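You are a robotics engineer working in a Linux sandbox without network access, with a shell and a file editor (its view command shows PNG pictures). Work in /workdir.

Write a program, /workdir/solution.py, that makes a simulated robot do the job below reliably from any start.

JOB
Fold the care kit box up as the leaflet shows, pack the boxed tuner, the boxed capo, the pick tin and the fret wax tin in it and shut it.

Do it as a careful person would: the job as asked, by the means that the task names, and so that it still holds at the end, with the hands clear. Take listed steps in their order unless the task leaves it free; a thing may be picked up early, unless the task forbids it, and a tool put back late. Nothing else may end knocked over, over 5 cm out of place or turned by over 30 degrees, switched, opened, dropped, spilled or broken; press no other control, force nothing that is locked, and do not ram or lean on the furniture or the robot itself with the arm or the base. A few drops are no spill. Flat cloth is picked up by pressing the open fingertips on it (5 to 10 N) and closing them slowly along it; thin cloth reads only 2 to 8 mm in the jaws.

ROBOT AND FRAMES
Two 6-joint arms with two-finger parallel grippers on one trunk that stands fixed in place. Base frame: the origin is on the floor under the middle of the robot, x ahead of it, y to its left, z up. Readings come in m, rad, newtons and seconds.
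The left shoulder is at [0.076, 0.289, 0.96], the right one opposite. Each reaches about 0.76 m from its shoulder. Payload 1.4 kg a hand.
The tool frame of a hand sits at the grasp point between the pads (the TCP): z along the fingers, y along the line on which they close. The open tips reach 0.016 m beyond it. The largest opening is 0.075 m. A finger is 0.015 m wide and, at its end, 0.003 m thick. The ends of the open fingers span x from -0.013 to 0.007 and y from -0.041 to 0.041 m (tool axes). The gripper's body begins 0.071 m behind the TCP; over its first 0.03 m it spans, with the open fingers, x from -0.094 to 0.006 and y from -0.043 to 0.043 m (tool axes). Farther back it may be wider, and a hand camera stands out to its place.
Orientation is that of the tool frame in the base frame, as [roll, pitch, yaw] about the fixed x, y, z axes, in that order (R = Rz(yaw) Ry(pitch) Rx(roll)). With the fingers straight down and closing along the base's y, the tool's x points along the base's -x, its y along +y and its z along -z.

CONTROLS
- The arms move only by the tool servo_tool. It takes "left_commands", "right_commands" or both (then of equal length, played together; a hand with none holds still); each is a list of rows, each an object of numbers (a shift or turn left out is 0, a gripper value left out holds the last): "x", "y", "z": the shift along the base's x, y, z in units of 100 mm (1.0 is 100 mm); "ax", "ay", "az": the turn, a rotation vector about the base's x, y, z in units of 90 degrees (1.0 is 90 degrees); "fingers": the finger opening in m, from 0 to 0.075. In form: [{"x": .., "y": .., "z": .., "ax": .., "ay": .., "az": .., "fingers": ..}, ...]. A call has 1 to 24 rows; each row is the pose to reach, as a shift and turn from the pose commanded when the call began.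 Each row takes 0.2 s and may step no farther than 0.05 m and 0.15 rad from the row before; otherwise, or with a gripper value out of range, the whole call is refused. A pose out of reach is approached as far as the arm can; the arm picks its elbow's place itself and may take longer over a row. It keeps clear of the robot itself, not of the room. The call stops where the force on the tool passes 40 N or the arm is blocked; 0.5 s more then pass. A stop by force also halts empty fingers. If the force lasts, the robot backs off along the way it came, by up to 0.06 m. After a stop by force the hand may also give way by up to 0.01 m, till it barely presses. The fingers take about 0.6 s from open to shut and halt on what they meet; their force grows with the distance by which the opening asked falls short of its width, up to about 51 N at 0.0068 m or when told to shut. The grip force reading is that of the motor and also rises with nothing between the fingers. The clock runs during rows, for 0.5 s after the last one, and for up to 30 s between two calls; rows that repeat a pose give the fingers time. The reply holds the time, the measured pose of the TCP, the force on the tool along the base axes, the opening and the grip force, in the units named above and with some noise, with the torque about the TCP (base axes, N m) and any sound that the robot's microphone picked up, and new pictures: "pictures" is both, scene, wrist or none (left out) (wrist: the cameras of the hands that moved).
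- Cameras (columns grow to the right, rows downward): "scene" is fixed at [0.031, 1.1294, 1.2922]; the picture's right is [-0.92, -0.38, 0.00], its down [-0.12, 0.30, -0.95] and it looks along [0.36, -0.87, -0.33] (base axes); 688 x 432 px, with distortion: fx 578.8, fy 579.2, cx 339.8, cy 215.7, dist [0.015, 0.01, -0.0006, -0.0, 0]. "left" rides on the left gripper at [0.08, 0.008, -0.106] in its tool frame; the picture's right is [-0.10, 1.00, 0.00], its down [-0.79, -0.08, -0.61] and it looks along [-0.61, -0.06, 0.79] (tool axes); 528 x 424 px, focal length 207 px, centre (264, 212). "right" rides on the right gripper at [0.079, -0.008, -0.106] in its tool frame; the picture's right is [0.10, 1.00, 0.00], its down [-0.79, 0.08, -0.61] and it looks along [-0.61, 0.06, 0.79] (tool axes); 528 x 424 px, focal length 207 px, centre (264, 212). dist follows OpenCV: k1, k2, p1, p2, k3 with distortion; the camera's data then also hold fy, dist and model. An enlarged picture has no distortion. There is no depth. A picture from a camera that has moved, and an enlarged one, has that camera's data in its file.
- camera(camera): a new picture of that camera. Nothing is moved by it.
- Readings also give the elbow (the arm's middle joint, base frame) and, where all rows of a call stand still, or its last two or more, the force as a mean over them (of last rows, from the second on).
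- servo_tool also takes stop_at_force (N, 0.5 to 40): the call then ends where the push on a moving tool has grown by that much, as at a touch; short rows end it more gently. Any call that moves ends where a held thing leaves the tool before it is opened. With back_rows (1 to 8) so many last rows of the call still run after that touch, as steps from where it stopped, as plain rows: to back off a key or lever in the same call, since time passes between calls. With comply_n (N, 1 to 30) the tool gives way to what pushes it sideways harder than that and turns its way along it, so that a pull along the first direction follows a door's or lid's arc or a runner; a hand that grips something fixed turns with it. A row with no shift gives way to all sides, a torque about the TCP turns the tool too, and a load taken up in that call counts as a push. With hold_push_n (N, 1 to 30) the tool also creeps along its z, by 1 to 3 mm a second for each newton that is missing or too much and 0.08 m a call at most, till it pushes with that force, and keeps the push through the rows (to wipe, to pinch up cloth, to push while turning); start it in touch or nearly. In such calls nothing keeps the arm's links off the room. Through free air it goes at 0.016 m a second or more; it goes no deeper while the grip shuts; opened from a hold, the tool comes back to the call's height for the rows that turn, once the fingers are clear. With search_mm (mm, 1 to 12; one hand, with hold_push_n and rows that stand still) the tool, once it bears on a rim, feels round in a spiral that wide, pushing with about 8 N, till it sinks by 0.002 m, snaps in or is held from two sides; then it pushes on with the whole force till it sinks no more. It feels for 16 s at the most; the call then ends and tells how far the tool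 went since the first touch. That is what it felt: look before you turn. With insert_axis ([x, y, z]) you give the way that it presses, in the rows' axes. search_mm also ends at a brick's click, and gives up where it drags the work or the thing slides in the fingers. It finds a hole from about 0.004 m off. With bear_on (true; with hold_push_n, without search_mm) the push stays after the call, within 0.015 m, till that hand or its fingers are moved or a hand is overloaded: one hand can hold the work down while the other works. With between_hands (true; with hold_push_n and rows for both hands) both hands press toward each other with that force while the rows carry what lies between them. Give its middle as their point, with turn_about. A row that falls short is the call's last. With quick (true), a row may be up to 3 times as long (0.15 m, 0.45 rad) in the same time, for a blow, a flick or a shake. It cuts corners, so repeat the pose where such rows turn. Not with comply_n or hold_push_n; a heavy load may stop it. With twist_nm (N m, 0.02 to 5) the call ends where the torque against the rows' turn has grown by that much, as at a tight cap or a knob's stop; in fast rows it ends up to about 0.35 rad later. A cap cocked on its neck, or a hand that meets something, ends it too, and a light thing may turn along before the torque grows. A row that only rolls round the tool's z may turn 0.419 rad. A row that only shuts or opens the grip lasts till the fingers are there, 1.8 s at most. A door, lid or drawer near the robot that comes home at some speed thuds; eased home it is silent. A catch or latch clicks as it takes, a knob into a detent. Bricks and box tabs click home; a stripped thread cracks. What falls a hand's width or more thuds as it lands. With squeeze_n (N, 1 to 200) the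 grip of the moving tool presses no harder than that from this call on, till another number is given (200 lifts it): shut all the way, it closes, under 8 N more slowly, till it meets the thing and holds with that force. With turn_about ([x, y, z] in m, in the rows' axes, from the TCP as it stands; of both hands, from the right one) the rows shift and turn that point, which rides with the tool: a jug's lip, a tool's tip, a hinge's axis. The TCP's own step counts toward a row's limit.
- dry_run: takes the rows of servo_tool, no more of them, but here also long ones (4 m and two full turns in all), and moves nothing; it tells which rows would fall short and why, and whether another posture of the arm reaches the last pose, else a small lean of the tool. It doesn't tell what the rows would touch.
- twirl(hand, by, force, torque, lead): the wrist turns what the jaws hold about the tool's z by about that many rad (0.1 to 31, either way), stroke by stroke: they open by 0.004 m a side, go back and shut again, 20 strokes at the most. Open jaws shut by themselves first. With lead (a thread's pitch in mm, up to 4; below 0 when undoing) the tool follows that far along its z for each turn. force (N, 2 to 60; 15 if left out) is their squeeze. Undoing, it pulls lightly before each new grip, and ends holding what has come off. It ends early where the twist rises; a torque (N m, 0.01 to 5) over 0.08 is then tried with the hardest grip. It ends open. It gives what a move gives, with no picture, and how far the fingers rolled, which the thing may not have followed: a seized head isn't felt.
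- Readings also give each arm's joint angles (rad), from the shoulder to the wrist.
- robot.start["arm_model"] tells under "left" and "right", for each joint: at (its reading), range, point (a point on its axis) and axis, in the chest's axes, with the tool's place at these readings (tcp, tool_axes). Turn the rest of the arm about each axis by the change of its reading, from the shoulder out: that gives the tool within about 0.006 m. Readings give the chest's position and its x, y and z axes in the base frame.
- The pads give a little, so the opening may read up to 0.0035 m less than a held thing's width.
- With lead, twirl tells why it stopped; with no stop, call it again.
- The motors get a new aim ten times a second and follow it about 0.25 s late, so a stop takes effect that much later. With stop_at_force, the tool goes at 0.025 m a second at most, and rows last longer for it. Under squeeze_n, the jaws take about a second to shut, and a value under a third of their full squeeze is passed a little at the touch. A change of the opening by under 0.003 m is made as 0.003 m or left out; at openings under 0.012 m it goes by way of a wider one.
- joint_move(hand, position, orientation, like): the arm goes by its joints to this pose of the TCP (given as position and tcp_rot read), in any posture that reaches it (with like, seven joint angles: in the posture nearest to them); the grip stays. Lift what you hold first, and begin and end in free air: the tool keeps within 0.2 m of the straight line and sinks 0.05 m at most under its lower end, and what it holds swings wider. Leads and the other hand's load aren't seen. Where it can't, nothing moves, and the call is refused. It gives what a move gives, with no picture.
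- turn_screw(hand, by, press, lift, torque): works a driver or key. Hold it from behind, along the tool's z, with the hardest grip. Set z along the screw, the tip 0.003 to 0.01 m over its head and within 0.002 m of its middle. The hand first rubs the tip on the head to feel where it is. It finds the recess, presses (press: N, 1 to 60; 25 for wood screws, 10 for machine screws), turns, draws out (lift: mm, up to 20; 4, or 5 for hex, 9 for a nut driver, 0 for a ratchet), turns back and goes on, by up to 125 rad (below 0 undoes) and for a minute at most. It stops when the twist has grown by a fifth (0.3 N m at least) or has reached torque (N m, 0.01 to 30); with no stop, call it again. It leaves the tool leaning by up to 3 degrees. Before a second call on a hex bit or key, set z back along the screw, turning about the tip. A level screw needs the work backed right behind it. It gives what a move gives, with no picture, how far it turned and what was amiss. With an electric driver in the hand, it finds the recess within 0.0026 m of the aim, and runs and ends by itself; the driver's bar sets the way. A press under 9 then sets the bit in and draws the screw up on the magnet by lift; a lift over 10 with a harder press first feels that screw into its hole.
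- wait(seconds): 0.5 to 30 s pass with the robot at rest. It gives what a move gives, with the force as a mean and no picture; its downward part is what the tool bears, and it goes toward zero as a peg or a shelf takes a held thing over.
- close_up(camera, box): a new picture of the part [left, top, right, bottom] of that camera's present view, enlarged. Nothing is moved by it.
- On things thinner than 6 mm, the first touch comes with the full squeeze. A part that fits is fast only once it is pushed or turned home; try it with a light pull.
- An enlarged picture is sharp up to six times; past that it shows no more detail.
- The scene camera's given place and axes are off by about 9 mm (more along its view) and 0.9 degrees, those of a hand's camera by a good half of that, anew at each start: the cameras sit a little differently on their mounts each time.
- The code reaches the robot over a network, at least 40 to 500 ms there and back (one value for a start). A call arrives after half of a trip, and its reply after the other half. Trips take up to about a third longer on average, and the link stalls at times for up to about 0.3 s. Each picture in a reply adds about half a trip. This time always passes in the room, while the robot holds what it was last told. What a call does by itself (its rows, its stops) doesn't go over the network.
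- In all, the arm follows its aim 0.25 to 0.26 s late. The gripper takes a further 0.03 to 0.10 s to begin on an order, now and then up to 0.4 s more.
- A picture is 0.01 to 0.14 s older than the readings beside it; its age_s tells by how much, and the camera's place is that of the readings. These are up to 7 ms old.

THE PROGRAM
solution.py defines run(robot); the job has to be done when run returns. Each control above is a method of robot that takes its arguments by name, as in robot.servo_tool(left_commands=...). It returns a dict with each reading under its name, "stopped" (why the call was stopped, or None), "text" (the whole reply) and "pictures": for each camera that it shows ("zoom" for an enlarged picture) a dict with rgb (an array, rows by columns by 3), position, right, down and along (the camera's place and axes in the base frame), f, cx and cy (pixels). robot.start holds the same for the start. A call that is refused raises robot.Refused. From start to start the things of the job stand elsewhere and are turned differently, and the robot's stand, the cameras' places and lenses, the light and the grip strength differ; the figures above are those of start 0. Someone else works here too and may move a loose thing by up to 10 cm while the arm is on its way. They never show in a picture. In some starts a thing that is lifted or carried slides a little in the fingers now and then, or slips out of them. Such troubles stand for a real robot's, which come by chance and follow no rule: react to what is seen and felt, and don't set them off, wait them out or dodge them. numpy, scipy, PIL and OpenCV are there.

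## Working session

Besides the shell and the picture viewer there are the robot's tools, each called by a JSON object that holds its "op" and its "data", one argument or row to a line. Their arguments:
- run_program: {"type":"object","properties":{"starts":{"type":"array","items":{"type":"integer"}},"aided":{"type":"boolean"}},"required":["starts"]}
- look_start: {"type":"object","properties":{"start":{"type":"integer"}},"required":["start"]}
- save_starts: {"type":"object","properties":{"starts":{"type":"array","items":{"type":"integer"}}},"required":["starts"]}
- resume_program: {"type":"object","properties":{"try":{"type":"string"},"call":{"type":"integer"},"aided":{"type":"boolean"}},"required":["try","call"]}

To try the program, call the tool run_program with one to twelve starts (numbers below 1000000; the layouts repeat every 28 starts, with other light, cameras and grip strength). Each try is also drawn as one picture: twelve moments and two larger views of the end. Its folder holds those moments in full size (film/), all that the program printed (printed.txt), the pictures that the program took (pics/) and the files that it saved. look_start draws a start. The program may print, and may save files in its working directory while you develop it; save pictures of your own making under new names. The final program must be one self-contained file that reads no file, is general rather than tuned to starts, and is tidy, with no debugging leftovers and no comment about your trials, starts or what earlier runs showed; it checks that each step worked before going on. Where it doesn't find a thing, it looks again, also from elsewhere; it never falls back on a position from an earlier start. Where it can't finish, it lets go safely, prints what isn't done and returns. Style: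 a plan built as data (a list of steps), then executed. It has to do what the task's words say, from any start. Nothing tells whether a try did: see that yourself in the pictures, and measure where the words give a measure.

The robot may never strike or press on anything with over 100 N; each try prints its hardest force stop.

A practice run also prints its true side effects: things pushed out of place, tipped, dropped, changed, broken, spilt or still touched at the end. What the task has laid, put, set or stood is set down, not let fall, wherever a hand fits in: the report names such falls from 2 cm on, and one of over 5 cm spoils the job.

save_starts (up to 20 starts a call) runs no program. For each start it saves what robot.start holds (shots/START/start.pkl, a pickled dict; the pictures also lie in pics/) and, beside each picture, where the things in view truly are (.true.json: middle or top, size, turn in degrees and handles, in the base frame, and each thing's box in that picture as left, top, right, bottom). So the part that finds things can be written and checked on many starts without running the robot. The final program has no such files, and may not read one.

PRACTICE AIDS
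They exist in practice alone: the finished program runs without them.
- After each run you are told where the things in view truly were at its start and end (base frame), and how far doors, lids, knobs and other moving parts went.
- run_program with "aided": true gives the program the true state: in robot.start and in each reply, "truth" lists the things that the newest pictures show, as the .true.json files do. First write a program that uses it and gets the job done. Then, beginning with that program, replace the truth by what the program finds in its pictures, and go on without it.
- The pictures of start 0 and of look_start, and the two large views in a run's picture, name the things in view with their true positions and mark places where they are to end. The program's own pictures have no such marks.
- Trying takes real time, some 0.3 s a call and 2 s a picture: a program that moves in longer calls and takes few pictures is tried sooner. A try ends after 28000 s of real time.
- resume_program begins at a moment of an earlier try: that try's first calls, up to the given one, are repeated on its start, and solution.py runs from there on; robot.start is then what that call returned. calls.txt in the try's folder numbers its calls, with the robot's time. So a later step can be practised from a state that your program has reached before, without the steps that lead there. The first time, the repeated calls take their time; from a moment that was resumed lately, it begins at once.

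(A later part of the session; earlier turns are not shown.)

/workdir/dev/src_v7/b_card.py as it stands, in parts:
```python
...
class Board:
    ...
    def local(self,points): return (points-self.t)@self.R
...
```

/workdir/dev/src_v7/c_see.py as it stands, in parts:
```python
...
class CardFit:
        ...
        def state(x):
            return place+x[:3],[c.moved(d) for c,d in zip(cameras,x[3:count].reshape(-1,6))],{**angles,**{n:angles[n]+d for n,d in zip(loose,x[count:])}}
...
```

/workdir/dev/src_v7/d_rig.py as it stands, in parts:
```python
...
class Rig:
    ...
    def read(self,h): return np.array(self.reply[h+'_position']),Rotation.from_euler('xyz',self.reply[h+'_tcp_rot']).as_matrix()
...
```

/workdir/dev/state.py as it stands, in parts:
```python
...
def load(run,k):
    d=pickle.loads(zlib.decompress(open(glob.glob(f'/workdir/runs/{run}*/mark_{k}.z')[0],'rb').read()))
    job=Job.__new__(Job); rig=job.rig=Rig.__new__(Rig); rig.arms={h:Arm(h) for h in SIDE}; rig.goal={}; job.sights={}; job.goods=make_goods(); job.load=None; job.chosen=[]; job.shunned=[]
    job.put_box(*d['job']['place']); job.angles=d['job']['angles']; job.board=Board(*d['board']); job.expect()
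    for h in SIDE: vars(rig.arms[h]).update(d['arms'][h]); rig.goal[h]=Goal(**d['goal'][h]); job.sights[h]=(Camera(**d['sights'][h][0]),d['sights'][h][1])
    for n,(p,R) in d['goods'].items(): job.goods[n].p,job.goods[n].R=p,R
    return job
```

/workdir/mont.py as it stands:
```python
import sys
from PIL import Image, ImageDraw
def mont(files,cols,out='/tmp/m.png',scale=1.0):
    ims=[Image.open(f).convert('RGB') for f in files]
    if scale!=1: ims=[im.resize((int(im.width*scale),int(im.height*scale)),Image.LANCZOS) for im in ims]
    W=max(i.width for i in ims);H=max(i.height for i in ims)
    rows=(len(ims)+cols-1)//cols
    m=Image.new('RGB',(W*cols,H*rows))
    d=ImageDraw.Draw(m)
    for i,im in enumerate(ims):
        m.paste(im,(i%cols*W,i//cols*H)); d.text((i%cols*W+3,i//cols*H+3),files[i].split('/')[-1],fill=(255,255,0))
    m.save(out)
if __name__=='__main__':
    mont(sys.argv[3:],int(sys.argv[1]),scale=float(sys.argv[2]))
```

```bash
cd /workdir && awk '/^6 start the far/,0' runs/117_start67/log.txt | cut -c1-150 | sed -n 45,150p
```

```text
    # 210 servo l2 [502, 79, 832] F[-7, 3, 0] o75  
  210 confirm [0.8, -0.2, -0.1] [5, -1, 1]
    # 211 servo l6 [500, 78, 790] F[-4, 3, 1] o75  
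    # 212 servo l2 [500, 79, 788] F[-8, 4, 1] o75  
  212 confirm [-0.4, 0.2, -0.1] [4, -1, 1]
    # 213 servo l2 [500, 80, 778] F[0, -1, 1] o75  
    # 214 servo l2 [500, 80, 777] F[0, 1, 2] o75  
    # 215 servo l6 [500, 81, 769] F[-3, -2, 19] o75  
    # 216 servo l2 [498, 82, 766] F[-4, -1, 28] o74  
    # 217 servo l4 [498, 81, 766] F[1, 0, 24] o64  
    # 218 servo l14 [478, 78, 783] F[5, 0, 13] o50  
    # 219 servo l11 [503, 78, 836] F[-6, 3, 1] o75  
    # 220 servo l24 [447, 43, 848] F[4, -3, -1] o75  
    # 221 servo l2 [447, 43, 848] F[3, -2, 0] o75  
    # 222 servo l19 [344, 424, 950] F[0, 0, -2] o75  
    # 223 servo r24 [512, -46, 870] F[-3, -1, 1] o75  
    # 224 servo r5 [507, 5, 860] F[-7, -4, 0] o75  
    # 225 servo r2 [507, 5, 860] F[-6, -4, 1] o75  
  225 measure True [4, -1, 1] F=23/24 [393.0, 44.0, 2.0] 
7 fold the far side up call 225 327s
    # 226 servo r24 [367, -402, 944] F[5, -1, 0] o75  
    # 227 servo r5 [339, -422, 949] F[4, -1, 1] o75  
    # 228 servo l24 [496, 130, 850] F[-6, 0, 0] o60  
    # 229 servo l6 [503, 83, 831] F[-5, 2, 1] o60  
    # 230 servo l2 [508, 82, 831] F[-7, 2, 0] o60  
  230 confirm [-0.6, 0.9, 0.2] [3, 0, 1]
    # 231 servo r24 [334, -8, 782] F[0, 0, 2] o0  
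    # 232 servo r6 [332, -9, 770] F[4, 2, 14] o0  
    # 233 servo r3 [331, -10, 768] F[0, -1, 24] o0  
    # 234 servo r2 [329, -11, 767] F[2, 1, 25] o0  
    # 235 servo l1 [503, 83, 823] F[1, 0, 2] o60  
    # 236 servo l2 [504, 82, 822] F[-8, 1, 0] o60  
    # 237 servo l21 [449, 80, 815] F[8, 1, -1] o60  
    # 238 servo l2 [440, 81, 814] F[5, 2, -2] o60  
    # 239 servo l2 [440, 82, 814] F[2, 2, -4] o60  
    # 240 servo l2 [441, 82, 817] F[7, 0, -3] o60  
    # 241 servo l2 [445, 81, 819] F[-2, 2, -2] o60  
    #f 241 l True want [85. 35. 34.] is [84. 36. 36.] [-2.  2. -2.]
    # 242 servo l2 [444, 79, 816] F[8, 1, -2] o60  
    #f 242 l True want [79. 35. 34.] is [84. 35. 33.] [ 8.  1. -2.]
    # 243 servo l2 [435, 79, 815] F[8, 1, -2] o60  
    #f 243 l True want [74. 35. 32.] is [76. 34. 32.] [ 8.  1. -2.]
    # 244 servo l2 [429, 81, 812] F[7, 1, 0] o60  
    #f 244 l True want [69. 35. 30.] is [70. 36. 28.] [ 7.  1. -0.]
    # 245 servo l2 [424, 80, 811] F[8, 2, -1] o60  
    #f 245 l True want [64. 35. 27.] is [66. 36. 28.] [ 8.  2. -1.]
    # 246 servo l2 [421, 80, 806] F[8, 3, 5] o60  
    #f 246 l True want [60. 35. 23.] is [64. 36. 24.] [8. 3. 5.]
    # 247 wait  
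    # 248 servo l10 [454, 79, 856] F[2, -1, -3] o60  
    # 249 servo r24 [340, -420, 949] F[4, -1, 1] o75  
    # 250 servo r2 [340, -420, 949] F[4, 0, 0] o75  
    # 251 servo l23 [482, 89, 874] F[-3, 1, 1] o75  
    # 252 servo l2 [482, 89, 874] F[-2, 1, 0] o75  
    # 253 servo l16 [343, 424, 949] F[4, 1, 0] o75  
    # 254 servo r23 [478, 8, 870] F[-7, -4, 0] o75  
    # 255 servo r2 [478, 8, 870] F[-6, -2, 0] o75  
  255 measure True [5, -1, 0] F=30/32 [375.0, 42.0, 5.0] 
    # 256 servo r23 [340, -422, 951] F[5, -1, 1] o75  
    # 257 servo l21 [479, 86, 832] F[-7, 4, 0] o60  
    # 258 servo l2 [484, 83, 832] F[-7, 4, 0] o60  
  258 confirm [-0.5, -0.3, 0.0] [4, -1, 0]
    # 259 servo r24 [313, -18, 784] F[0, -1, 2] o0  
    # 260 servo r6 [312, -23, 763] F[2, 1, 5] o0  
    # 261 servo r4 [311, -27, 758] F[-4, -1, 26] o0  
    # 262 servo l1 [478, 85, 824] F[0, -1, 2] o60  
    # 263 servo l2 [477, 85, 822] F[-9, 3, 4] o60  
    # 264 servo l17 [421, 78, 809] F[8, -1, -1] o60  
    # 265 servo l2 [414, 77, 809] F[8, -2, 0] o60  
    # 266 servo l2 [415, 77, 810] F[5, -3, -5] o60  
    # 267 servo l2 [420, 78, 812] F[5, -2, -2] o60  
    #f 267 l True want [85. 35. 34.] is [80. 36. 34.] [ 5. -2. -2.]
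    # 268 servo l2 [419, 78, 811] F[8, -3, -1] o60  
    #f 268 l True want [79. 35. 34.] is [80. 35. 34.] [ 8. -3. -1.]
    # 269 servo l2 [415, 79, 808] F[7, -3, -1] o60  
    #f 269 l True want [74. 35. 32.] is [77. 36. 31.] [ 7. -3. -1.]
    # 270 servo l2 [410, 78, 807] F[8, -1, -1] o60  
    # 271 servo l2 [410, 78, 807] F[8, -2, 0] o60  
    # 272 servo l2 [405, 79, 808] F[4, -1, -1] o60  
    #f 272 l True want [69. 35. 30.] is [68. 38. 31.] [ 4. -1. -1.]
    # 273 servo l2 [400, 79, 803] F[8, 0, 0] o60  
    #f 273 l True want [64. 35. 27.] is [64. 38. 25.] [ 8.  0. -0.]
    # 274 servo l2 [395, 77, 798] F[9, 1, -1] o60  
    #f 274 l True want [60. 35. 23.] is [59. 36. 21.] [ 9.  1. -1.]
    # 275 wait  
    # 276 servo l10 [432, 81, 847] F[0, 1, -2] o60  
    # 277 servo r24 [340, -421, 948] F[1, 1, -3] o75  
    # 278 servo r2 [340, -421, 948] F[1, 0, -1] o75  
    # 279 servo l20 [463, 92, 874] F[2, 0, 0] o75  
    # 280 servo l2 [463, 92, 873] F[1, -1, 1] o75  
    # 281 servo l22 [460, 89, 870] F[6, -1, 0] o75  
    # 282 servo l2 [460, 89, 871] F[6, -2, 0] o75  
  282 measure True [4, 1, 0] F=32/33 [357.0, 36.0, 9.0] 
    # 283 servo l24 [351, 64, 838] F[5, -2, -2] o0  
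    # 284 servo l10 [344, 56, 822] F[5, -3, -1] o0  
    # 285 servo l2 [347, 55, 824] F[2, 0, -1] o0  
  285 confirm [0.6, -2.0, 0.0] [5, -1, 0]
    # 286 servo r15 [381, -162, 784] F[0, 0, 2] o0  
    # 287 servo l6 [346, 56, 783] F[-1, 1, 2] o0  
    # 288 servo l11 [397, 71, 772] F[-7, 1, 7] o0 r11 [405, -154, 772] F[-6, -2, 8] o0  
    # 289 servo l2 [397, 71, 772] F[-7, 1, 8] o0 r2 [405, -154, 772] F[-7, -2, 8] o0  
    # 290 servo l2 [399, 71, 773] F[-1, -2, 10] o0 r2 [406, -154, 772] F[-6, -1, 8] o0  
    # 291 servo l2 [401, 71, 772] F[-4, 0, 10] o0 r2 [406, -154, 772] F[-7, -1, 8] o0  
    # 292 servo l2 [401, 71, 772] F[-8, 2, 10] o0 r2 [406, -154, 772] F[2, 2, 9] o0  
    #f 292 r True want [  23. -193.   -0.] is [  22. -193.   -1.] [2. 2. 9.]
    #f 292 l True want [56. 30. -0.] is [51. 35. -2.] [-8.  2. 10.]
```

```bash
cd /workdir && cat src/a_math.py src/b_card.py | cut -c1-220; cat dev/state.py
```

```text
"""Folds the care kit box, packs the four goods in it and shuts it."""
import copy
import heapq
import itertools
from collections import namedtuple
from contextlib import suppress
import cv2
import numpy as np
from scipy.spatial import ConvexHull
from scipy.spatial.distance import cdist
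from scipy.spatial.transform import Rotation,Slerp
SIDE={'left':1,'right':-1}
OTHER={'left':'right','right':'left'}
X,Y,Z=np.eye(3)
DOWN=np.diag([-1.,1.,-1.])
TABLE_Z=0.74
BOARD_Z=0.753
BOARD_HALF=np.array([0.17,0.39])
HALF=0.0015
TIP=0.016
OPEN=0.075
class Trouble(Exception):
    """A step could not be done."""
class OutOfReach(Trouble):
    """No posture of the arms will do for a step."""
def vec(*a): return np.array(a,float)
def cos(degrees): return np.cos(np.radians(degrees))
def sin(degrees): return np.sin(np.radians(degrees))
def corners(*values): return np.array(list(itertools.product(*values)),float)
def unit(v): return v/np.linalg.norm(v)
def rot(v):
    """Rotation matrix of a rotation vector."""
    x,y,z=v; a=(x*x+y*y+z*z)**0.5
    if a<1e-12: return np.eye(3)
    K=np.array([[0,-z,y],[z,0,-x],[-y,x,0]])/a
    return np.eye(3)+np.sin(a)*K+(1-np.cos(a))*K@K
def turn(axis,degrees): return rot(np.asarray(axis)*np.radians(degrees))
def rotvec(R): return Rotation.from_matrix(R).as_rotvec()
def heading(direction): return np.degrees(np.arctan2(direction[1],direction[0]))
def hand_axes(yaw,lean_x=0,lean_y=0):
    """Fingers down, yawed about the vertical, the wrist leaning so many degrees toward +x and +y."""
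    return rot(np.radians([-lean_y,lean_x,0]))@turn(Z,yaw)@DOWN
def solve(residuals,x,sigma,scale,prior=0,rounds=3):
    """Robust Gauss-Newton fit with a Gaussian prior; gives the parameters, residuals and standard deviations."""
    for _ in range(rounds):
        r=residuals(x); J=np.array([(residuals(x+d)-r)*1e3 for d in np.diag(sigma)*1e-3]).T
        w=1/(1+(r/scale)**2)**2/scale**2; H=J.T@(J*w[:,None])+np.eye(len(x))
        x=x-sigma*np.linalg.solve(H,J.T@(w*r)+(x-prior)/sigma)
    return x,residuals(x),np.sqrt(np.diag(np.linalg.inv(H)))*sigma
JOINT_LOW=vec(-2.583,-1.535,0.035,-1.535,0.035,-2.059)
JOINT_HIGH=vec(3.019,2.059,3.054,1.535,3.106,2.059)
WRIST=vec(-0.044,0,-0.1663)
STIFF=vec(300,345,350,25,14,14)
GIVE=vec(0.28,0.46,0.24,0.18,0.05,0.23)
FLEX=vec(0.001,0.0012,0.0016,0.0125,0.022,0.01)
DEAD=np.radians([0.15,0.35,0.35,0.45,0.45,0.5])
def inverse(h,p,R):
    """Joint angles for a tool pose, and how much reach the arm has to spare."""
    s=SIDE[h]; W=p+R@WRIST-vec(0.06,0.3*s,0.96); a=np.arctan2(W[1],W[0]); M=rot(-a*Z)@R@DOWN
    tilt=-np.arcsin(np.clip(M[1,2],-1,1)); pitch=np.arctan2(M[0,2],M[2,2]); roll=np.arctan2(M[1,0],M[1,1])
    u=np.hypot(W[0],W[1])-0.02+0.074*np.sin(pitch); v=W[2]+0.074*np.cos(pitch)
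    upper,fore=0.264,np.hypot(0.245,0.06); d=np.hypot(u,v)
    bend=np.arccos(np.clip((d*d-upper**2-fore**2)/(2*upper*fore),-1,1))
    shoulder=np.arctan2(u,v)-np.arctan2(fore*np.sin(bend),upper+fore*np.cos(bend)); elbow=bend+np.arctan2(0.06,0.245)
    q=vec(-s*a,shoulder,elbow,pitch-shoulder-elbow+np.pi,np.pi/2+s*tilt,s*roll)
    return q,upper+fore-d
def overreach(h,goal,least):
    """By how much a goal leaves the arm less than so much reach to spare."""
    return max(0,least-inverse(h,goal.p,goal.R)[1])
def chain(h,q):
    """Tool pose, and the joints' axes and places, at these joint angles."""
    s=SIDE[h]; A=rot(-s*q[0]*Z); foot=vec(0.06,0.3*s,0.96); shoulder=foot+A[:,0]*0.02
    elbow=shoulder+A@rot(q[1]*Y)[:,2]*0.264; knuckle=elbow+A@rot((q[1]+q[2]-np.pi/2)*Y)@[0.245,0,0.06]
    B=A@rot((q[1]+q[2]+q[3]-np.pi)*Y); wrist=knuckle-B[:,2]*0.074
    C=B@rot(s*(q[4]-np.pi/2)*X); R=C@rot(s*q[5]*Z)@DOWN
    return wrist-R@WRIST,R,np.array([-s*Z,A[:,1],A[:,1],A[:,1],s*B[:,0],s*C[:,2]]),np.array([foot,shoulder,elbow,knuckle,wrist,wrist])
def torques(h,q,force,at):
    """Joint torques of a force at a point given in tool axes."""
    p,R,axes,joints=chain(h,q)
    return np.sum(axes*np.cross(p+R@at-joints,force),1)
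def weight_torques(h,q):
    """Joint torques of the arm's own weight."""
    p,R,axes,j=chain(h,q); out=np.zeros(6); levers=np.cross(Z,axes)
    for last,mass,at in((2,1.4,(j[1]+j[2])/2),(3,1.0,(j[2]+j[3])/2),(3,0.45,j[3]),(4,0.4,j[4]),(6,0.8,p+R@[-0.03,0,-0.1])):
        out[:last]-=9.81*mass*np.sum(levers*(at-j),1)[:last]
    return out
class Arm:
    """How an arm's true pose differs from its readings: joint offsets, a shift, and its camera's mount and lens."""
    SIGMA=np.r_[0.01,0.012,0.012,0.055,0.03,0.05,0.0025,0.0025,0.002,[0.004]*3,[0.007]*3,0.005]
    PRIOR=np.r_[0,-0.014,0,0.02,0,0,0.002,np.zeros(8),0.004]
    def __init__(self,h):
        self.h=h; self.x=self.PRIOR.copy(); self.board_tint=vec(0,-0.12)
        self.home=vec(0.42,0.29*SIDE[h],0.8); q=inverse(h,self.home,DOWN)[0]; self.home_angles=self.bent(q,q)
    def shift(self,x):
        """The shift that goes with the joint offsets: the readings are nearly true straight ahead of the shoulder."""
        return x[6:9]+self.home-chain(self.h,self.home_angles+x[:6])[0]
    def bent(self,q,command):
        """Joint angles with the give under the arm's weight and under the load that the servo error tells."""
        e=q-command
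        return q+FLEX*weight_torques(self.h,q)+GIVE*(e-np.clip(e,-DEAD,DEAD))
    def pose(self,bent,x=None):
        x=self.x if x is None else x
        p,R=chain(self.h,bent+x[:6])[:2]
        return p+self.shift(x),R
    def aim(self,goal):
        """Joint readings at which the tool truly stands at a goal, the commands that add its force, and their leeway."""
        q,spare=inverse(self.h,goal.p-self.shift(self.x),goal.R); lead=torques(self.h,q,goal.force,goal.at)/STIFF
        reading=q-self.x[:6]-FLEX*weight_torques(self.h,q)+GIVE*lead; command=reading+lead
        return reading,command,min(spare*10,*(command-JOINT_LOW),*(JOINT_HIGH-command))
def both_sides(points): return list(points)+[(-x,y) for x,y in reversed(points)]
class Panel:
    """A flat part of the blank; its outline is in the axes of the unfolded blank."""
    def __init__(self,parent,crease,outward,outline):
        self.parent=parent; self.outline=np.c_[np.array(outline)/1000,np.zeros(len(outline))]
        self.crease=vec(*crease,0)/1000; self.outward=vec(*outward,0); self.axis=np.cross(self.outward,Z)
        points,normals=[],[]
        for a,b in zip(self.outline,np.roll(self.outline,-1,0)):
            n=int(np.linalg.norm(b-a)/0.005)
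            points+=[a+(b-a)*(i+0.5)/n for i in range(n)]; normals+=[unit(np.cross(b-a,Z))]*n
        self.points,self.normals=np.array(points),np.array(normals)
        self.bounds=ConvexHull(self.outline[:,:2]).equations
    def covers(self,points,margin=0.0): return (points[:,:2]@self.bounds[:,:2].T+self.bounds[:,2]<margin).all(1)
def make_panels():
    """The blank in mm: x across it, y toward the front wall, origin in the middle of the base."""
    P={'base':Panel(None,(0,0),(0,1),both_sides([(86.5,-76.6),(86.5,76.5)])),
       'W':Panel('base',(0,76.5),(0,1),both_sides([(86.8,76.5),(86.8,124.6)])),
       'T':Panel('W',(0,124.6),(0,1),both_sides([(83,124.6),(83,131.6)])),
       'I':Panel('T',(0,131.6),(0,1),both_sides([(81.7,131.6),(81.7,177),(64,177),(62,180),(31,180),(29,177)])),
       'B':Panel('base',(0,-76.6),(0,-1),both_sides([(86.5,-124.6),(86.5,-76.6)])),
       'L':Panel('B',(0,-124.6),(0,-1),both_sides([(83,-268),(83,-124.6)])),
       'LF':Panel('L',(0,-267.8),(0,-1),both_sides([(65.5,-307.8),(77.5,-267.8)]))}
    wing=[(82,-261.5),(122,-246),(122,-174.5),(113.6,-158.3),(106.3,-146.3),(98,-137.7),(90,-132.7),(82,-131.3)]
    for n,s in(('F',1),('N',-1)):
        def mirrored(points,s=s): return [(s*x,y) for x,y in points][::s]
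        P[n]=Panel('base',(s*86.5,0),(s,0),mirrored([(86.5,-73.6),(134.4,-73.6),(134.4,73.6),(86.5,73.6)]))
        P[n+'F']=Panel(n,(0,73.2),(0,1),mirrored([(89.5,73.2),(132.5,73.2),(132.5,113.5),(122,133.1),(89.5,133.1)]))
        P[n+'B']=Panel(n,(0,-73.2),(0,-1),mirrored([(89.5,-129.3),(122.5,-129.3),(132.5,-109),(132.5,-73.2),(89.5,-73.2)]))
        P[n+'W']=Panel('L',(s*82,0),(s,0),mirrored(wing))
    return P
PANELS=make_panels()
LOCKED={'W':90,'T':80,'I':99,'F':89,'N':89,'FF':90,'NF':90}
def panel_frames(R,t,angles):
    """For every panel, the rotation and shift from the unfolded blank's axes into the room."""
    frames={'base':(R,t)}
    for name,panel in PANELS.items():
        if panel.parent:
            R,t=frames[panel.parent]; fold=turn(panel.axis,angles.get(name,0))
            frames[name]=(R@fold,t+R@(panel.crease-fold@panel.crease))
    return frames
def placed(frames,names,points):
    out=np.empty_like(points)
    for name in set(names):
        k=names==name; out[k]=points[k]@frames[name][0].T+frames[name][1]
    return out
def flat_outline():
    """Points and normals of the flat blank's outline, at the board's level."""
    points=np.concatenate([panel.points for panel in PANELS.values()]); normals=np.concatenate([panel.normals for panel in PANELS.values()])
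    outer=~np.any([panel.covers(points+normals*0.008,0.002) for panel in PANELS.values()],0)
    return points[outer][::3]+Z*BOARD_Z,normals[outer][::3]
class Swing:
    """The plane in which a flap turns, so many mm along its crease."""
    def __init__(self,frames,name,along):
        panel=PANELS[name]; R,t=frames[panel.parent]
        self.origin=t+R@(panel.crease+np.abs(panel.axis)*along/1000); self.out,self.up,self.axis=R@panel.outward,R[:,2],R@panel.axis
    def ray(self,angle): return self.out*cos(angle)+self.up*sin(angle)
    def way(self,angle): return self.ray(angle+90)
    def back(self,angle,radius): return self.origin+self.ray(angle)*radius-self.way(angle)*HALF
class Board:
    """The packing board, which lies on the table."""
    def __init__(self,x,y,yaw): self.yaw,self.R,self.t=yaw,turn(Z,yaw),vec(x,y,0)
    def local(self,points): return (points-self.t)@self.R
    def beyond(self,points):
        """How far points lie outside the board's edge; below zero over the board."""
        return np.max(np.abs(self.local(points)[...,:2])-BOARD_HALF,-1)
    def level(self,points,margin=0.0): return np.where(self.beyond(points)<margin,BOARD_Z,TABLE_Z)
    def leaflet_gap(self,balls):
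        """How far the balls stay from the place behind the board where the leaflet leans."""
        x,y,z=self.local(balls[:,:3]).T
        return np.min(np.maximum(0.18+0.45*(z-TABLE_Z)-0.9*x,np.abs(y)-0.25)-balls[:,3])
    def outline(self,camera):
        """Points and normals of the board's edge as a camera sees it, in the board's axes."""
        along=np.linspace(-0.95,0.95,20); eye=self.local(camera.t); points,normals=[],[]
        for normal in(X,-X,Y,-Y):
            edge=(normal+np.outer(along,np.cross(Z,normal)))*vec(*BOARD_HALF,0)
            points.append(edge+Z*(TABLE_Z if (eye-edge[0])@normal>0 else BOARD_Z)); normals+=[normal]*len(along)
        return np.concatenate(points),np.array(normals)
    def rests(self,point,solid):
        """Heights and tips with which a solid can rest here: on the board, on the table, or leaning on the edge."""
        local=self.local(point); k=np.argmax(np.abs(local[:2])-BOARD_HALF); out=self.R[:,k]*np.sign(local[k])
        beyond,reach,high=self.beyond(point),np.max(solid@out),np.max(solid[:,2])
        if beyond<0.005: yield BOARD_Z+high,np.eye(3)
        if beyond>reach-0.005: yield TABLE_Z+high,np.eye(3)
        if -0.002<beyond<reach+0.006:
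            slope=min(0.6,(BOARD_Z-TABLE_Z)/(reach+max(0,beyond-0.3*high)))
            yield TABLE_Z+reach*slope+high*np.sqrt(1-slope**2),rot(np.cross(Z,out)*np.arcsin(slope))
class Good:
    """One of the things to pack: its size in mm, how much a tint speaks for it, and its pose once it has been seen."""
    def __init__(self,name,size,colour):
        self.name,self.half,self.colour=name,vec(*size)/2000,colour; self.round=size[0]==size[1]; self.p,self.R=None,np.eye(3)
        ring=[(cos(a),sin(a)) for a in range(0,360,10)] if self.round else corners((1,-1),(1,-1))
        self.solid=np.array([(x,y,z) for x,y in ring for z in(1,-1)])*self.half
        self.radius=np.hypot(*self.solid[0,:2])
    def points(self): return self.p+self.solid@self.R.T
    def postures(self):
        """Ways for the good to lie on a level top, and how unlikely they are."""
        yaws=[turn(Z,a) for a in range(0,180,30)]
        if self.round: return [(0,np.eye(3))]+[(0.8,yaw@turn(X,90)) for yaw in yaws]
        return [(0,yaw) for yaw in yaws]+[(0.8,yaw@turn(axis,90)) for yaw in yaws for axis in(X,Y)]
    def gap(self,balls):
        local=np.abs((balls[:,:3]-self.p)@self.R)
        if self.round: local=np.c_[np.hypot(local[:,0],local[:,1]),np.zeros(len(local)),local[:,2]]
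        return np.min(np.linalg.norm(np.maximum(local-self.half,0),axis=1)-balls[:,3])
def make_goods():
    goods=[Good('boxed tuner',(60,42,22),lambda red,blue:np.minimum(blue,-1.5*red)/0.2),
           Good('boxed capo',(66,36,18),lambda red,blue:(red+0.8*blue)/0.2),
           Good('pick tin',(48,48,17),lambda red,blue:(-blue-0.22)/0.2),
           Good('fret wax tin',(44,44,18),lambda red,blue:(-red-np.maximum(blue,0))/0.13)]
    return {good.name:good for good in goods}
import os,glob,pickle,zlib; os.environ['OMP_NUM_THREADS']=os.environ['OPENBLAS_NUM_THREADS']='1'
for f in sorted(glob.glob('/workdir/src/*.py')): exec(open(f).read())
np.set_printoptions(precision=3,suppress=True,linewidth=200)
def load(run,k):
    d=pickle.loads(zlib.decompress(open(glob.glob(f'/workdir/runs/{run}*/mark_{k}.z')[0],'rb').read()))
    job=Job.__new__(Job); rig=job.rig=Rig.__new__(Rig); rig.arms={h:Arm(h) for h in SIDE}; rig.goal={}; job.sights={}; job.goods=make_goods(); job.load=None; job.chosen=[]; job.shunned=[]
    job.put_box(*d['job']['place']); job.angles=d['job']['angles']; job.board=Board(*d['board']); job.expect()
    for h in SIDE: vars(rig.arms[h]).update(d['arms'][h]); rig.goal[h]=Goal(**d['goal'][h]); job.sights[h]=(Camera(**d['sights'][h][0]),d['sights'][h][1])
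    for n,(p,R) in d['goods'].items(): job.goods[n].p,job.goods[n].R=p,R
    return job
```

```bash
cd /workdir && ./sm 111_start39 | cut -c1-700; for r in 111_start39 117_start62 117_start65 117_start68 117_start67; do echo $r; awk '/^7 fold the far/,/^8 /' runs/$r/log.txt | cut -c1-110 | grep -A7 -m1 confirm; done
```

```text
== 111_start39 |0: . |1: s s(30 err 8) s s |2: s s s s |3: . <slid [15, 108, 0] > [-2, 13, 2]> [5,-1,0]I=15/17!@89 I=28/29 |4: N=15/18 N=27/30 |5: N=83/80 |6: . <slid [83, 12, 4] > [-5, -1, 1]> [5,-2,0]F=17/20!@194 |7: [5,-1,1]F=24/30!@223 F=45/50 . <slid [-25, -4, 4] > [-5, 2, 3]> [6,1,0]F=78/80!@282 |8: [5,-2,0]F=69/71,FF=86/84!@296 |9: N=75/72,NF=82/82 |10: F=64/65,FB=64/67 F=68/69,FB=82/84 |11: N=75/74,NB=88/87 |12: [7,-1,0]F=83/80!@371 |13: N=81/80 |14: t[1.5,-0.7,-0.0] t[-0.0,1.9,-0.1] <>> 457 heard click, click> W=90/90,I=99/98 |15: . <slid [-86, 10, 3] > [-1, -1, 0]> NW=16/18 NW=29/33 |16: NW=95/93 |17: . <slid [87, 2, 1] > [3, 1, 0]> [5,-5,0]FW=25/26!@571 |18: FW=88/90 |19: <TROUBLE
111_start39
  197 confirm [2.9, -0.3, 0.2] [8, -3, 0]
    # 198 servo r24 [337, -11, 801] F[1, 1, 1] o0  
    # 199 servo r2 [338, -10, 782] F[-1, -1, 1] o0  
    # 200 servo r6 [336, -11, 772] F[-3, -4, 23] o0  
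    # 201 servo r2 [335, -11, 772] F[-3, -2, 27] o0  
    # 202 servo l1 [516, 81, 821] F[-4, -1, 1] o60  
    # 203 servo l2 [519, 81, 817] F[-6, 0, 1] o60  
    # 204 servo l22 [472, 76, 818] F[9, 3, 0] o60  
117_start62
  226 confirm [3.3, -1.0, 0.1] [6, -1, -1]
    # 227 servo r24 [335, 9, 809] F[-1, -2, 2] o0  
    # 228 servo r2 [336, 10, 790] F[0, -1, 2] o0  
    # 229 servo r6 [335, 9, 778] F[-2, -4, 19] o0  
    # 230 servo r2 [334, 8, 775] F[-4, -5, 26] o0  
    # 231 servo l1 [521, 89, 812] F[-8, 2, 0] o60  
    # 232 servo l2 [525, 89, 812] F[-8, 1, 0] o60  
    # 233 servo l22 [468, 91, 805] F[9, 0, -2] o60  
117_start65
  246 confirm [0.7, 0.8, 0.1] [2, 1, -1]
    # 247 servo r24 [331, -31, 776] F[-1, 0, 1] o0  
    # 248 servo r1 [334, -29, 777] F[1, 0, 2] o0  
    # 249 servo r6 [333, -27, 768] F[-2, -4, 20] o0  
    # 250 servo r2 [332, -28, 767] F[-2, -5, 24] o0  
    # 251 servo r2 [331, -29, 765] F[-1, -3, 24] o0  
    # 252 servo l1 [506, 65, 819] F[-1, 0, 2] o60  
    # 253 servo l2 [508, 64, 817] F[-6, 2, 0] o60  
117_start68
  205 confirm [0.3, -1.0, -0.1] [1, -1, 0]
    # 206 servo r24 [330, -24, 784] F[0, 0, 3] o0  
    # 207 servo r6 [329, -23, 774] F[-2, -3, 18] o0  
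    # 208 servo r2 [327, -24, 772] F[1, -4, 26] o0  
    # 209 servo l1 [509, 55, 815] F[-4, 0, 0] o60  
    # 210 servo l2 [509, 54, 813] F[0, 0, 1] o60  
    # 211 servo l22 [455, 55, 809] F[4, 2, -1] o60  
    # 212 servo l2 [448, 55, 809] F[9, 0, 0] o60  
117_start67
  230 confirm [-0.6, 0.9, 0.2] [3, 0, 1]
    # 231 servo r24 [334, -8, 782] F[0, 0, 2] o0  
    # 232 servo r6 [332, -9, 770] F[4, 2, 14] o0  
    # 233 servo r3 [331, -10, 768] F[0, -1, 24] o0  
    # 234 servo r2 [329, -11, 767] F[2, 1, 25] o0  
    # 235 servo l1 [503, 83, 823] F[1, 0, 2] o60  
    # 236 servo l2 [504, 82, 822] F[-8, 1, 0] o60  
    # 237 servo l21 [449, 80, 815] F[8, 1, -1] o60  
```

View /workdir/runs/117_start67/film.png

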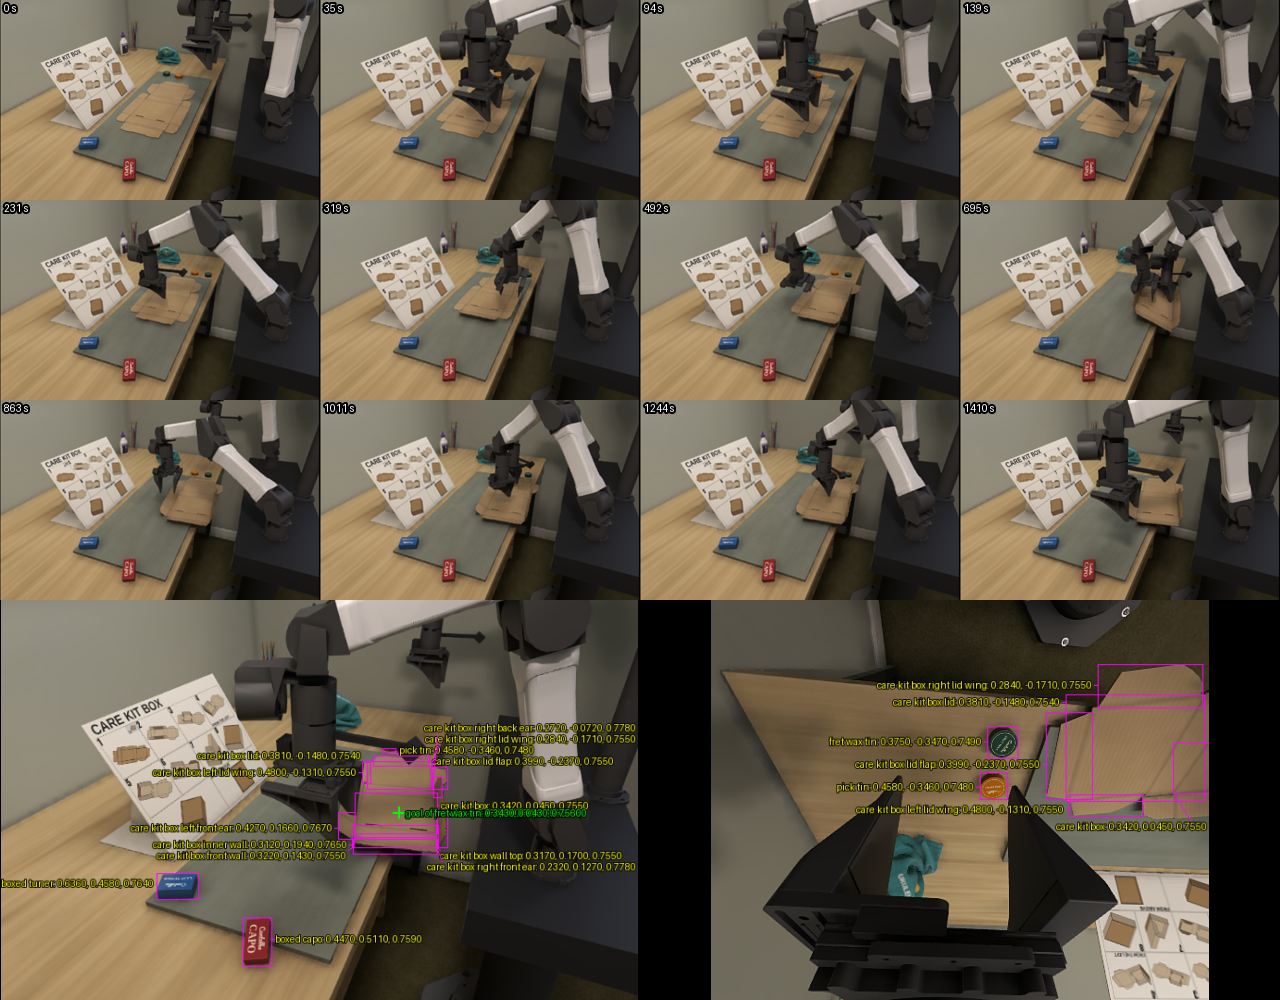

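```bash
cd /workdir && awk '/^15 start the near wing/,/^16 /' runs/117_start69/log.txt | cut -c1-130 | grep -v 'o75  $' | head -70; awk '/^0 find/,/^1 find/' runs/117_start65/log.txt | grep -v '^    #' | cut -c1-150; ls runs/117_start65 | grep fit_0 | head
```

```text
15 start the near wing call 339 539s
    # 341 servo l15 [388, 118, 868] F[-2, 1, 0] o36  
    # 342 servo l2 [388, 118, 866] F[1, 0, 1] o36  
  342 confirm [2.6, -0.0, -0.3] [4, 0, 0]
    # 343 servo l3 [386, 121, 808] F[0, 0, 2] o36  
    # 344 servo l6 [389, 120, 806] F[-4, 2, 0] o10  
    # 345 servo l3 [384, 96, 807] F[-4, 2, 0] o10  
    # 346 servo l2 [383, 96, 807] F[-4, 4, 0] o10  
    # 347 servo l8 [384, 94, 863] F[-1, 0, -3] o36  
  352 measure True [2, -1, 1] [389.0, 30.0, -0.0] 
  slid [3, 23, -1] > [1, 0, 0]
  354 confirm [-1.9, 1.3, 0.0] [0, 0, 1]
  356 confirm [-0.6, -0.2, -0.1] [0, 0, 1]
    # 360 servo r2 [288, -194, 770] F[4, 3, 29] o74  
    # 361 servo r4 [291, -192, 772] F[-2, 1, 7] o60 stopped in row 4 (right hand): the force on the tool passed its limit at 40 N 
  TROUBLE 361 Trouble('stopped in row 4 (right hand): the force on the tool passed its limit at 40 N (the readings are from after 
    # 362 servo r10 [289, -192, 864] F[0, 1, -3] o70  
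    # 363 servo r2 [287, -193, 864] F[0, 1, 1] o70  
    # 364 joint  
  369 measure True [2, -1, 1] NW=6/0 [388.0, 29.0, -0.0] 
  371 confirm [-2.4, 1.7, -0.0] [-1, 1, 0]
  373 confirm [-0.3, 0.2, 0.1] [-1, 1, 1]
    # 376 servo r6 [283, -186, 766] F[2, -4, 18] o74 stopped in row 4 (right hand): the force on the tool passed its limit at 52 N
  TROUBLE 376 Trouble('stopped in row 4 (right hand): the force on the tool passed its limit at 52 N (the readings are from after 
    # 379 joint  
  384 measure True [2, -1, 1] NW=6/0 [388.0, 29.0, -0.0] 
  387 confirm [-0.9, 1.5, 0.1] [1, 1, 1]
  389 confirm [-0.7, -0.2, 0.0] [0, 1, 1]
    # 392 servo r6 [289, -193, 770] F[5, 1, 30] o74  
    # 393 servo r4 [290, -193, 770] F[0, 1, 26] o59  
    # 394 servo r14 [311, -191, 788] F[-4, 0, 10] o45  
  399 measure True [1, 0, 0] NW=6/0 [387.0, 29.0, -1.0] 
  402 confirm [-0.3, 0.3, -0.0] [1, 0, 0]
  404 confirm [-1.6, 1.1, 0.2] [-1, 1, 1]
    # 407 servo r6 [287, -193, 770] F[3, 1, 28] o74  
    # 408 servo r4 [289, -193, 770] F[-4, 3, 26] o59  
    # 409 servo r14 [312, -190, 787] F[-2, -1, 8] o42  
  414 measure True [2, -1, 0] NW=9/4 [387.0, 28.0, -1.0] 
  417 confirm [-1.2, 2.1, 0.1] [1, 1, 0]
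  419 confirm [-0.9, -0.1, 0.0] [0, 1, 0]
    # 422 servo r6 [286, -194, 769] F[4, 3, 30] o74  
    # 423 servo r4 [287, -194, 769] F[-3, 2, 29] o58  
    # 424 servo r14 [308, -192, 787] F[-5, -2, 7] o42  
  429 measure True [2, -1, 0] NW=28/26 [391.0, 30.0, 1.0] 
16 fold the near wing up call 429 662s
0 find the blank call 0 0s
  23 measure False [0, 0, 0] [518.0, 85.0, 10.0] 
  25 measure False [0, 0, 0] [518.0, 85.0, 10.0] 
  29 measure True [1, 1, 0] [519.0, 86.0, 10.0] 
1 find the goods call 29 68s
fit_023.jpg
fit_025.jpg
fit_029.jpg
fit_095.jpg
```

```bash
cd /workdir && sed -n '/^    # 355 /,/^    # 361 /p;/^    # 372 /,/^    # 378 /p' runs/117_start69/log.txt | cut -c1-130; python3 mont.py 1 1 runs/117_start65/fit_023.jpg runs/117_start65/fit_025.jpg; cat > /tmp/t.py <<'P'
exec(open('/workdir/dev/state.py').read())
for run in('117_start69','117_start57','117_start59','117_start66'):
    job=load(run,15); print(run,job.place,job.board.t,job.board.local(job.t), job.rig.arms['right'].x[:9])
P
python3 /tmp/t.py
```

```text
    # 355 servo r6 [291, -192, 782] F[0, 0, 2] o75  
    # 356 servo r2 [293, -191, 778] F[-2, -2, 1] o75  
  356 confirm [-0.6, -0.2, -0.1] [0, 0, 1]
    # 357 servo r2 [292, -192, 772] F[-1, -2, 5] o75  
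    # 358 servo r2 [292, -192, 772] F[2, 3, 9] o75  
    # 359 servo r6 [288, -193, 770] F[1, 1, 26] o75  
    # 360 servo r2 [288, -194, 770] F[4, 3, 29] o74  
    # 361 servo r4 [291, -192, 772] F[-2, 1, 7] o60 stopped in row 4 (right hand): the force on the tool passed its limit at 40 N 
    # 372 servo r6 [283, -186, 777] F[0, -2, 2] o75  
    # 373 servo r2 [285, -186, 777] F[-2, -1, 1] o75  
  373 confirm [-0.3, 0.2, 0.1] [-1, 1, 1]
    # 374 servo r2 [284, -186, 768] F[1, -1, 12] o75  
    # 375 servo r2 [283, -186, 767] F[1, -5, 21] o75  
    # 376 servo r6 [283, -186, 766] F[2, -4, 18] o74 stopped in row 4 (right hand): the force on the tool passed its limit at 52 N
  TROUBLE 376 Trouble('stopped in row 4 (right hand): the force on the tool passed its limit at 52 N (the readings are from after 
    # 377 servo r10 [278, -186, 856] F[0, -2, -2] o75  
    # 378 servo r2 [272, -187, 853] F[2, -1, 2] o75  
117_start69 [ 0.391  0.053 -1.232] [0.373 0.071 0.   ] [ 0.018 -0.019  0.754] [-0.01   0.015 -0.008 -0.051 -0.039  0.018  0.003  0.001 -0.001]
117_start57 [0.4   0.05  3.416] [0.379 0.078 0.   ] [ 0.019 -0.029  0.754] [ 0.    -0.016  0.007  0.003  0.023 -0.055  0.001  0.    -0.001]
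117_start59 [0.371 0.069 1.801] [0.357 0.113 0.   ] [ 0.014 -0.044  0.754] [-0.005 -0.012  0.005 -0.022 -0.003  0.063  0.002  0.    -0.002]
117_start66 [0.412 0.044 2.532] [ 0.425 -0.033  0.   ] [-0.011  0.077  0.754] [-0.006 -0.015  0.005  0.021 -0.006  0.057  0.003  0.    -0.   ]
```

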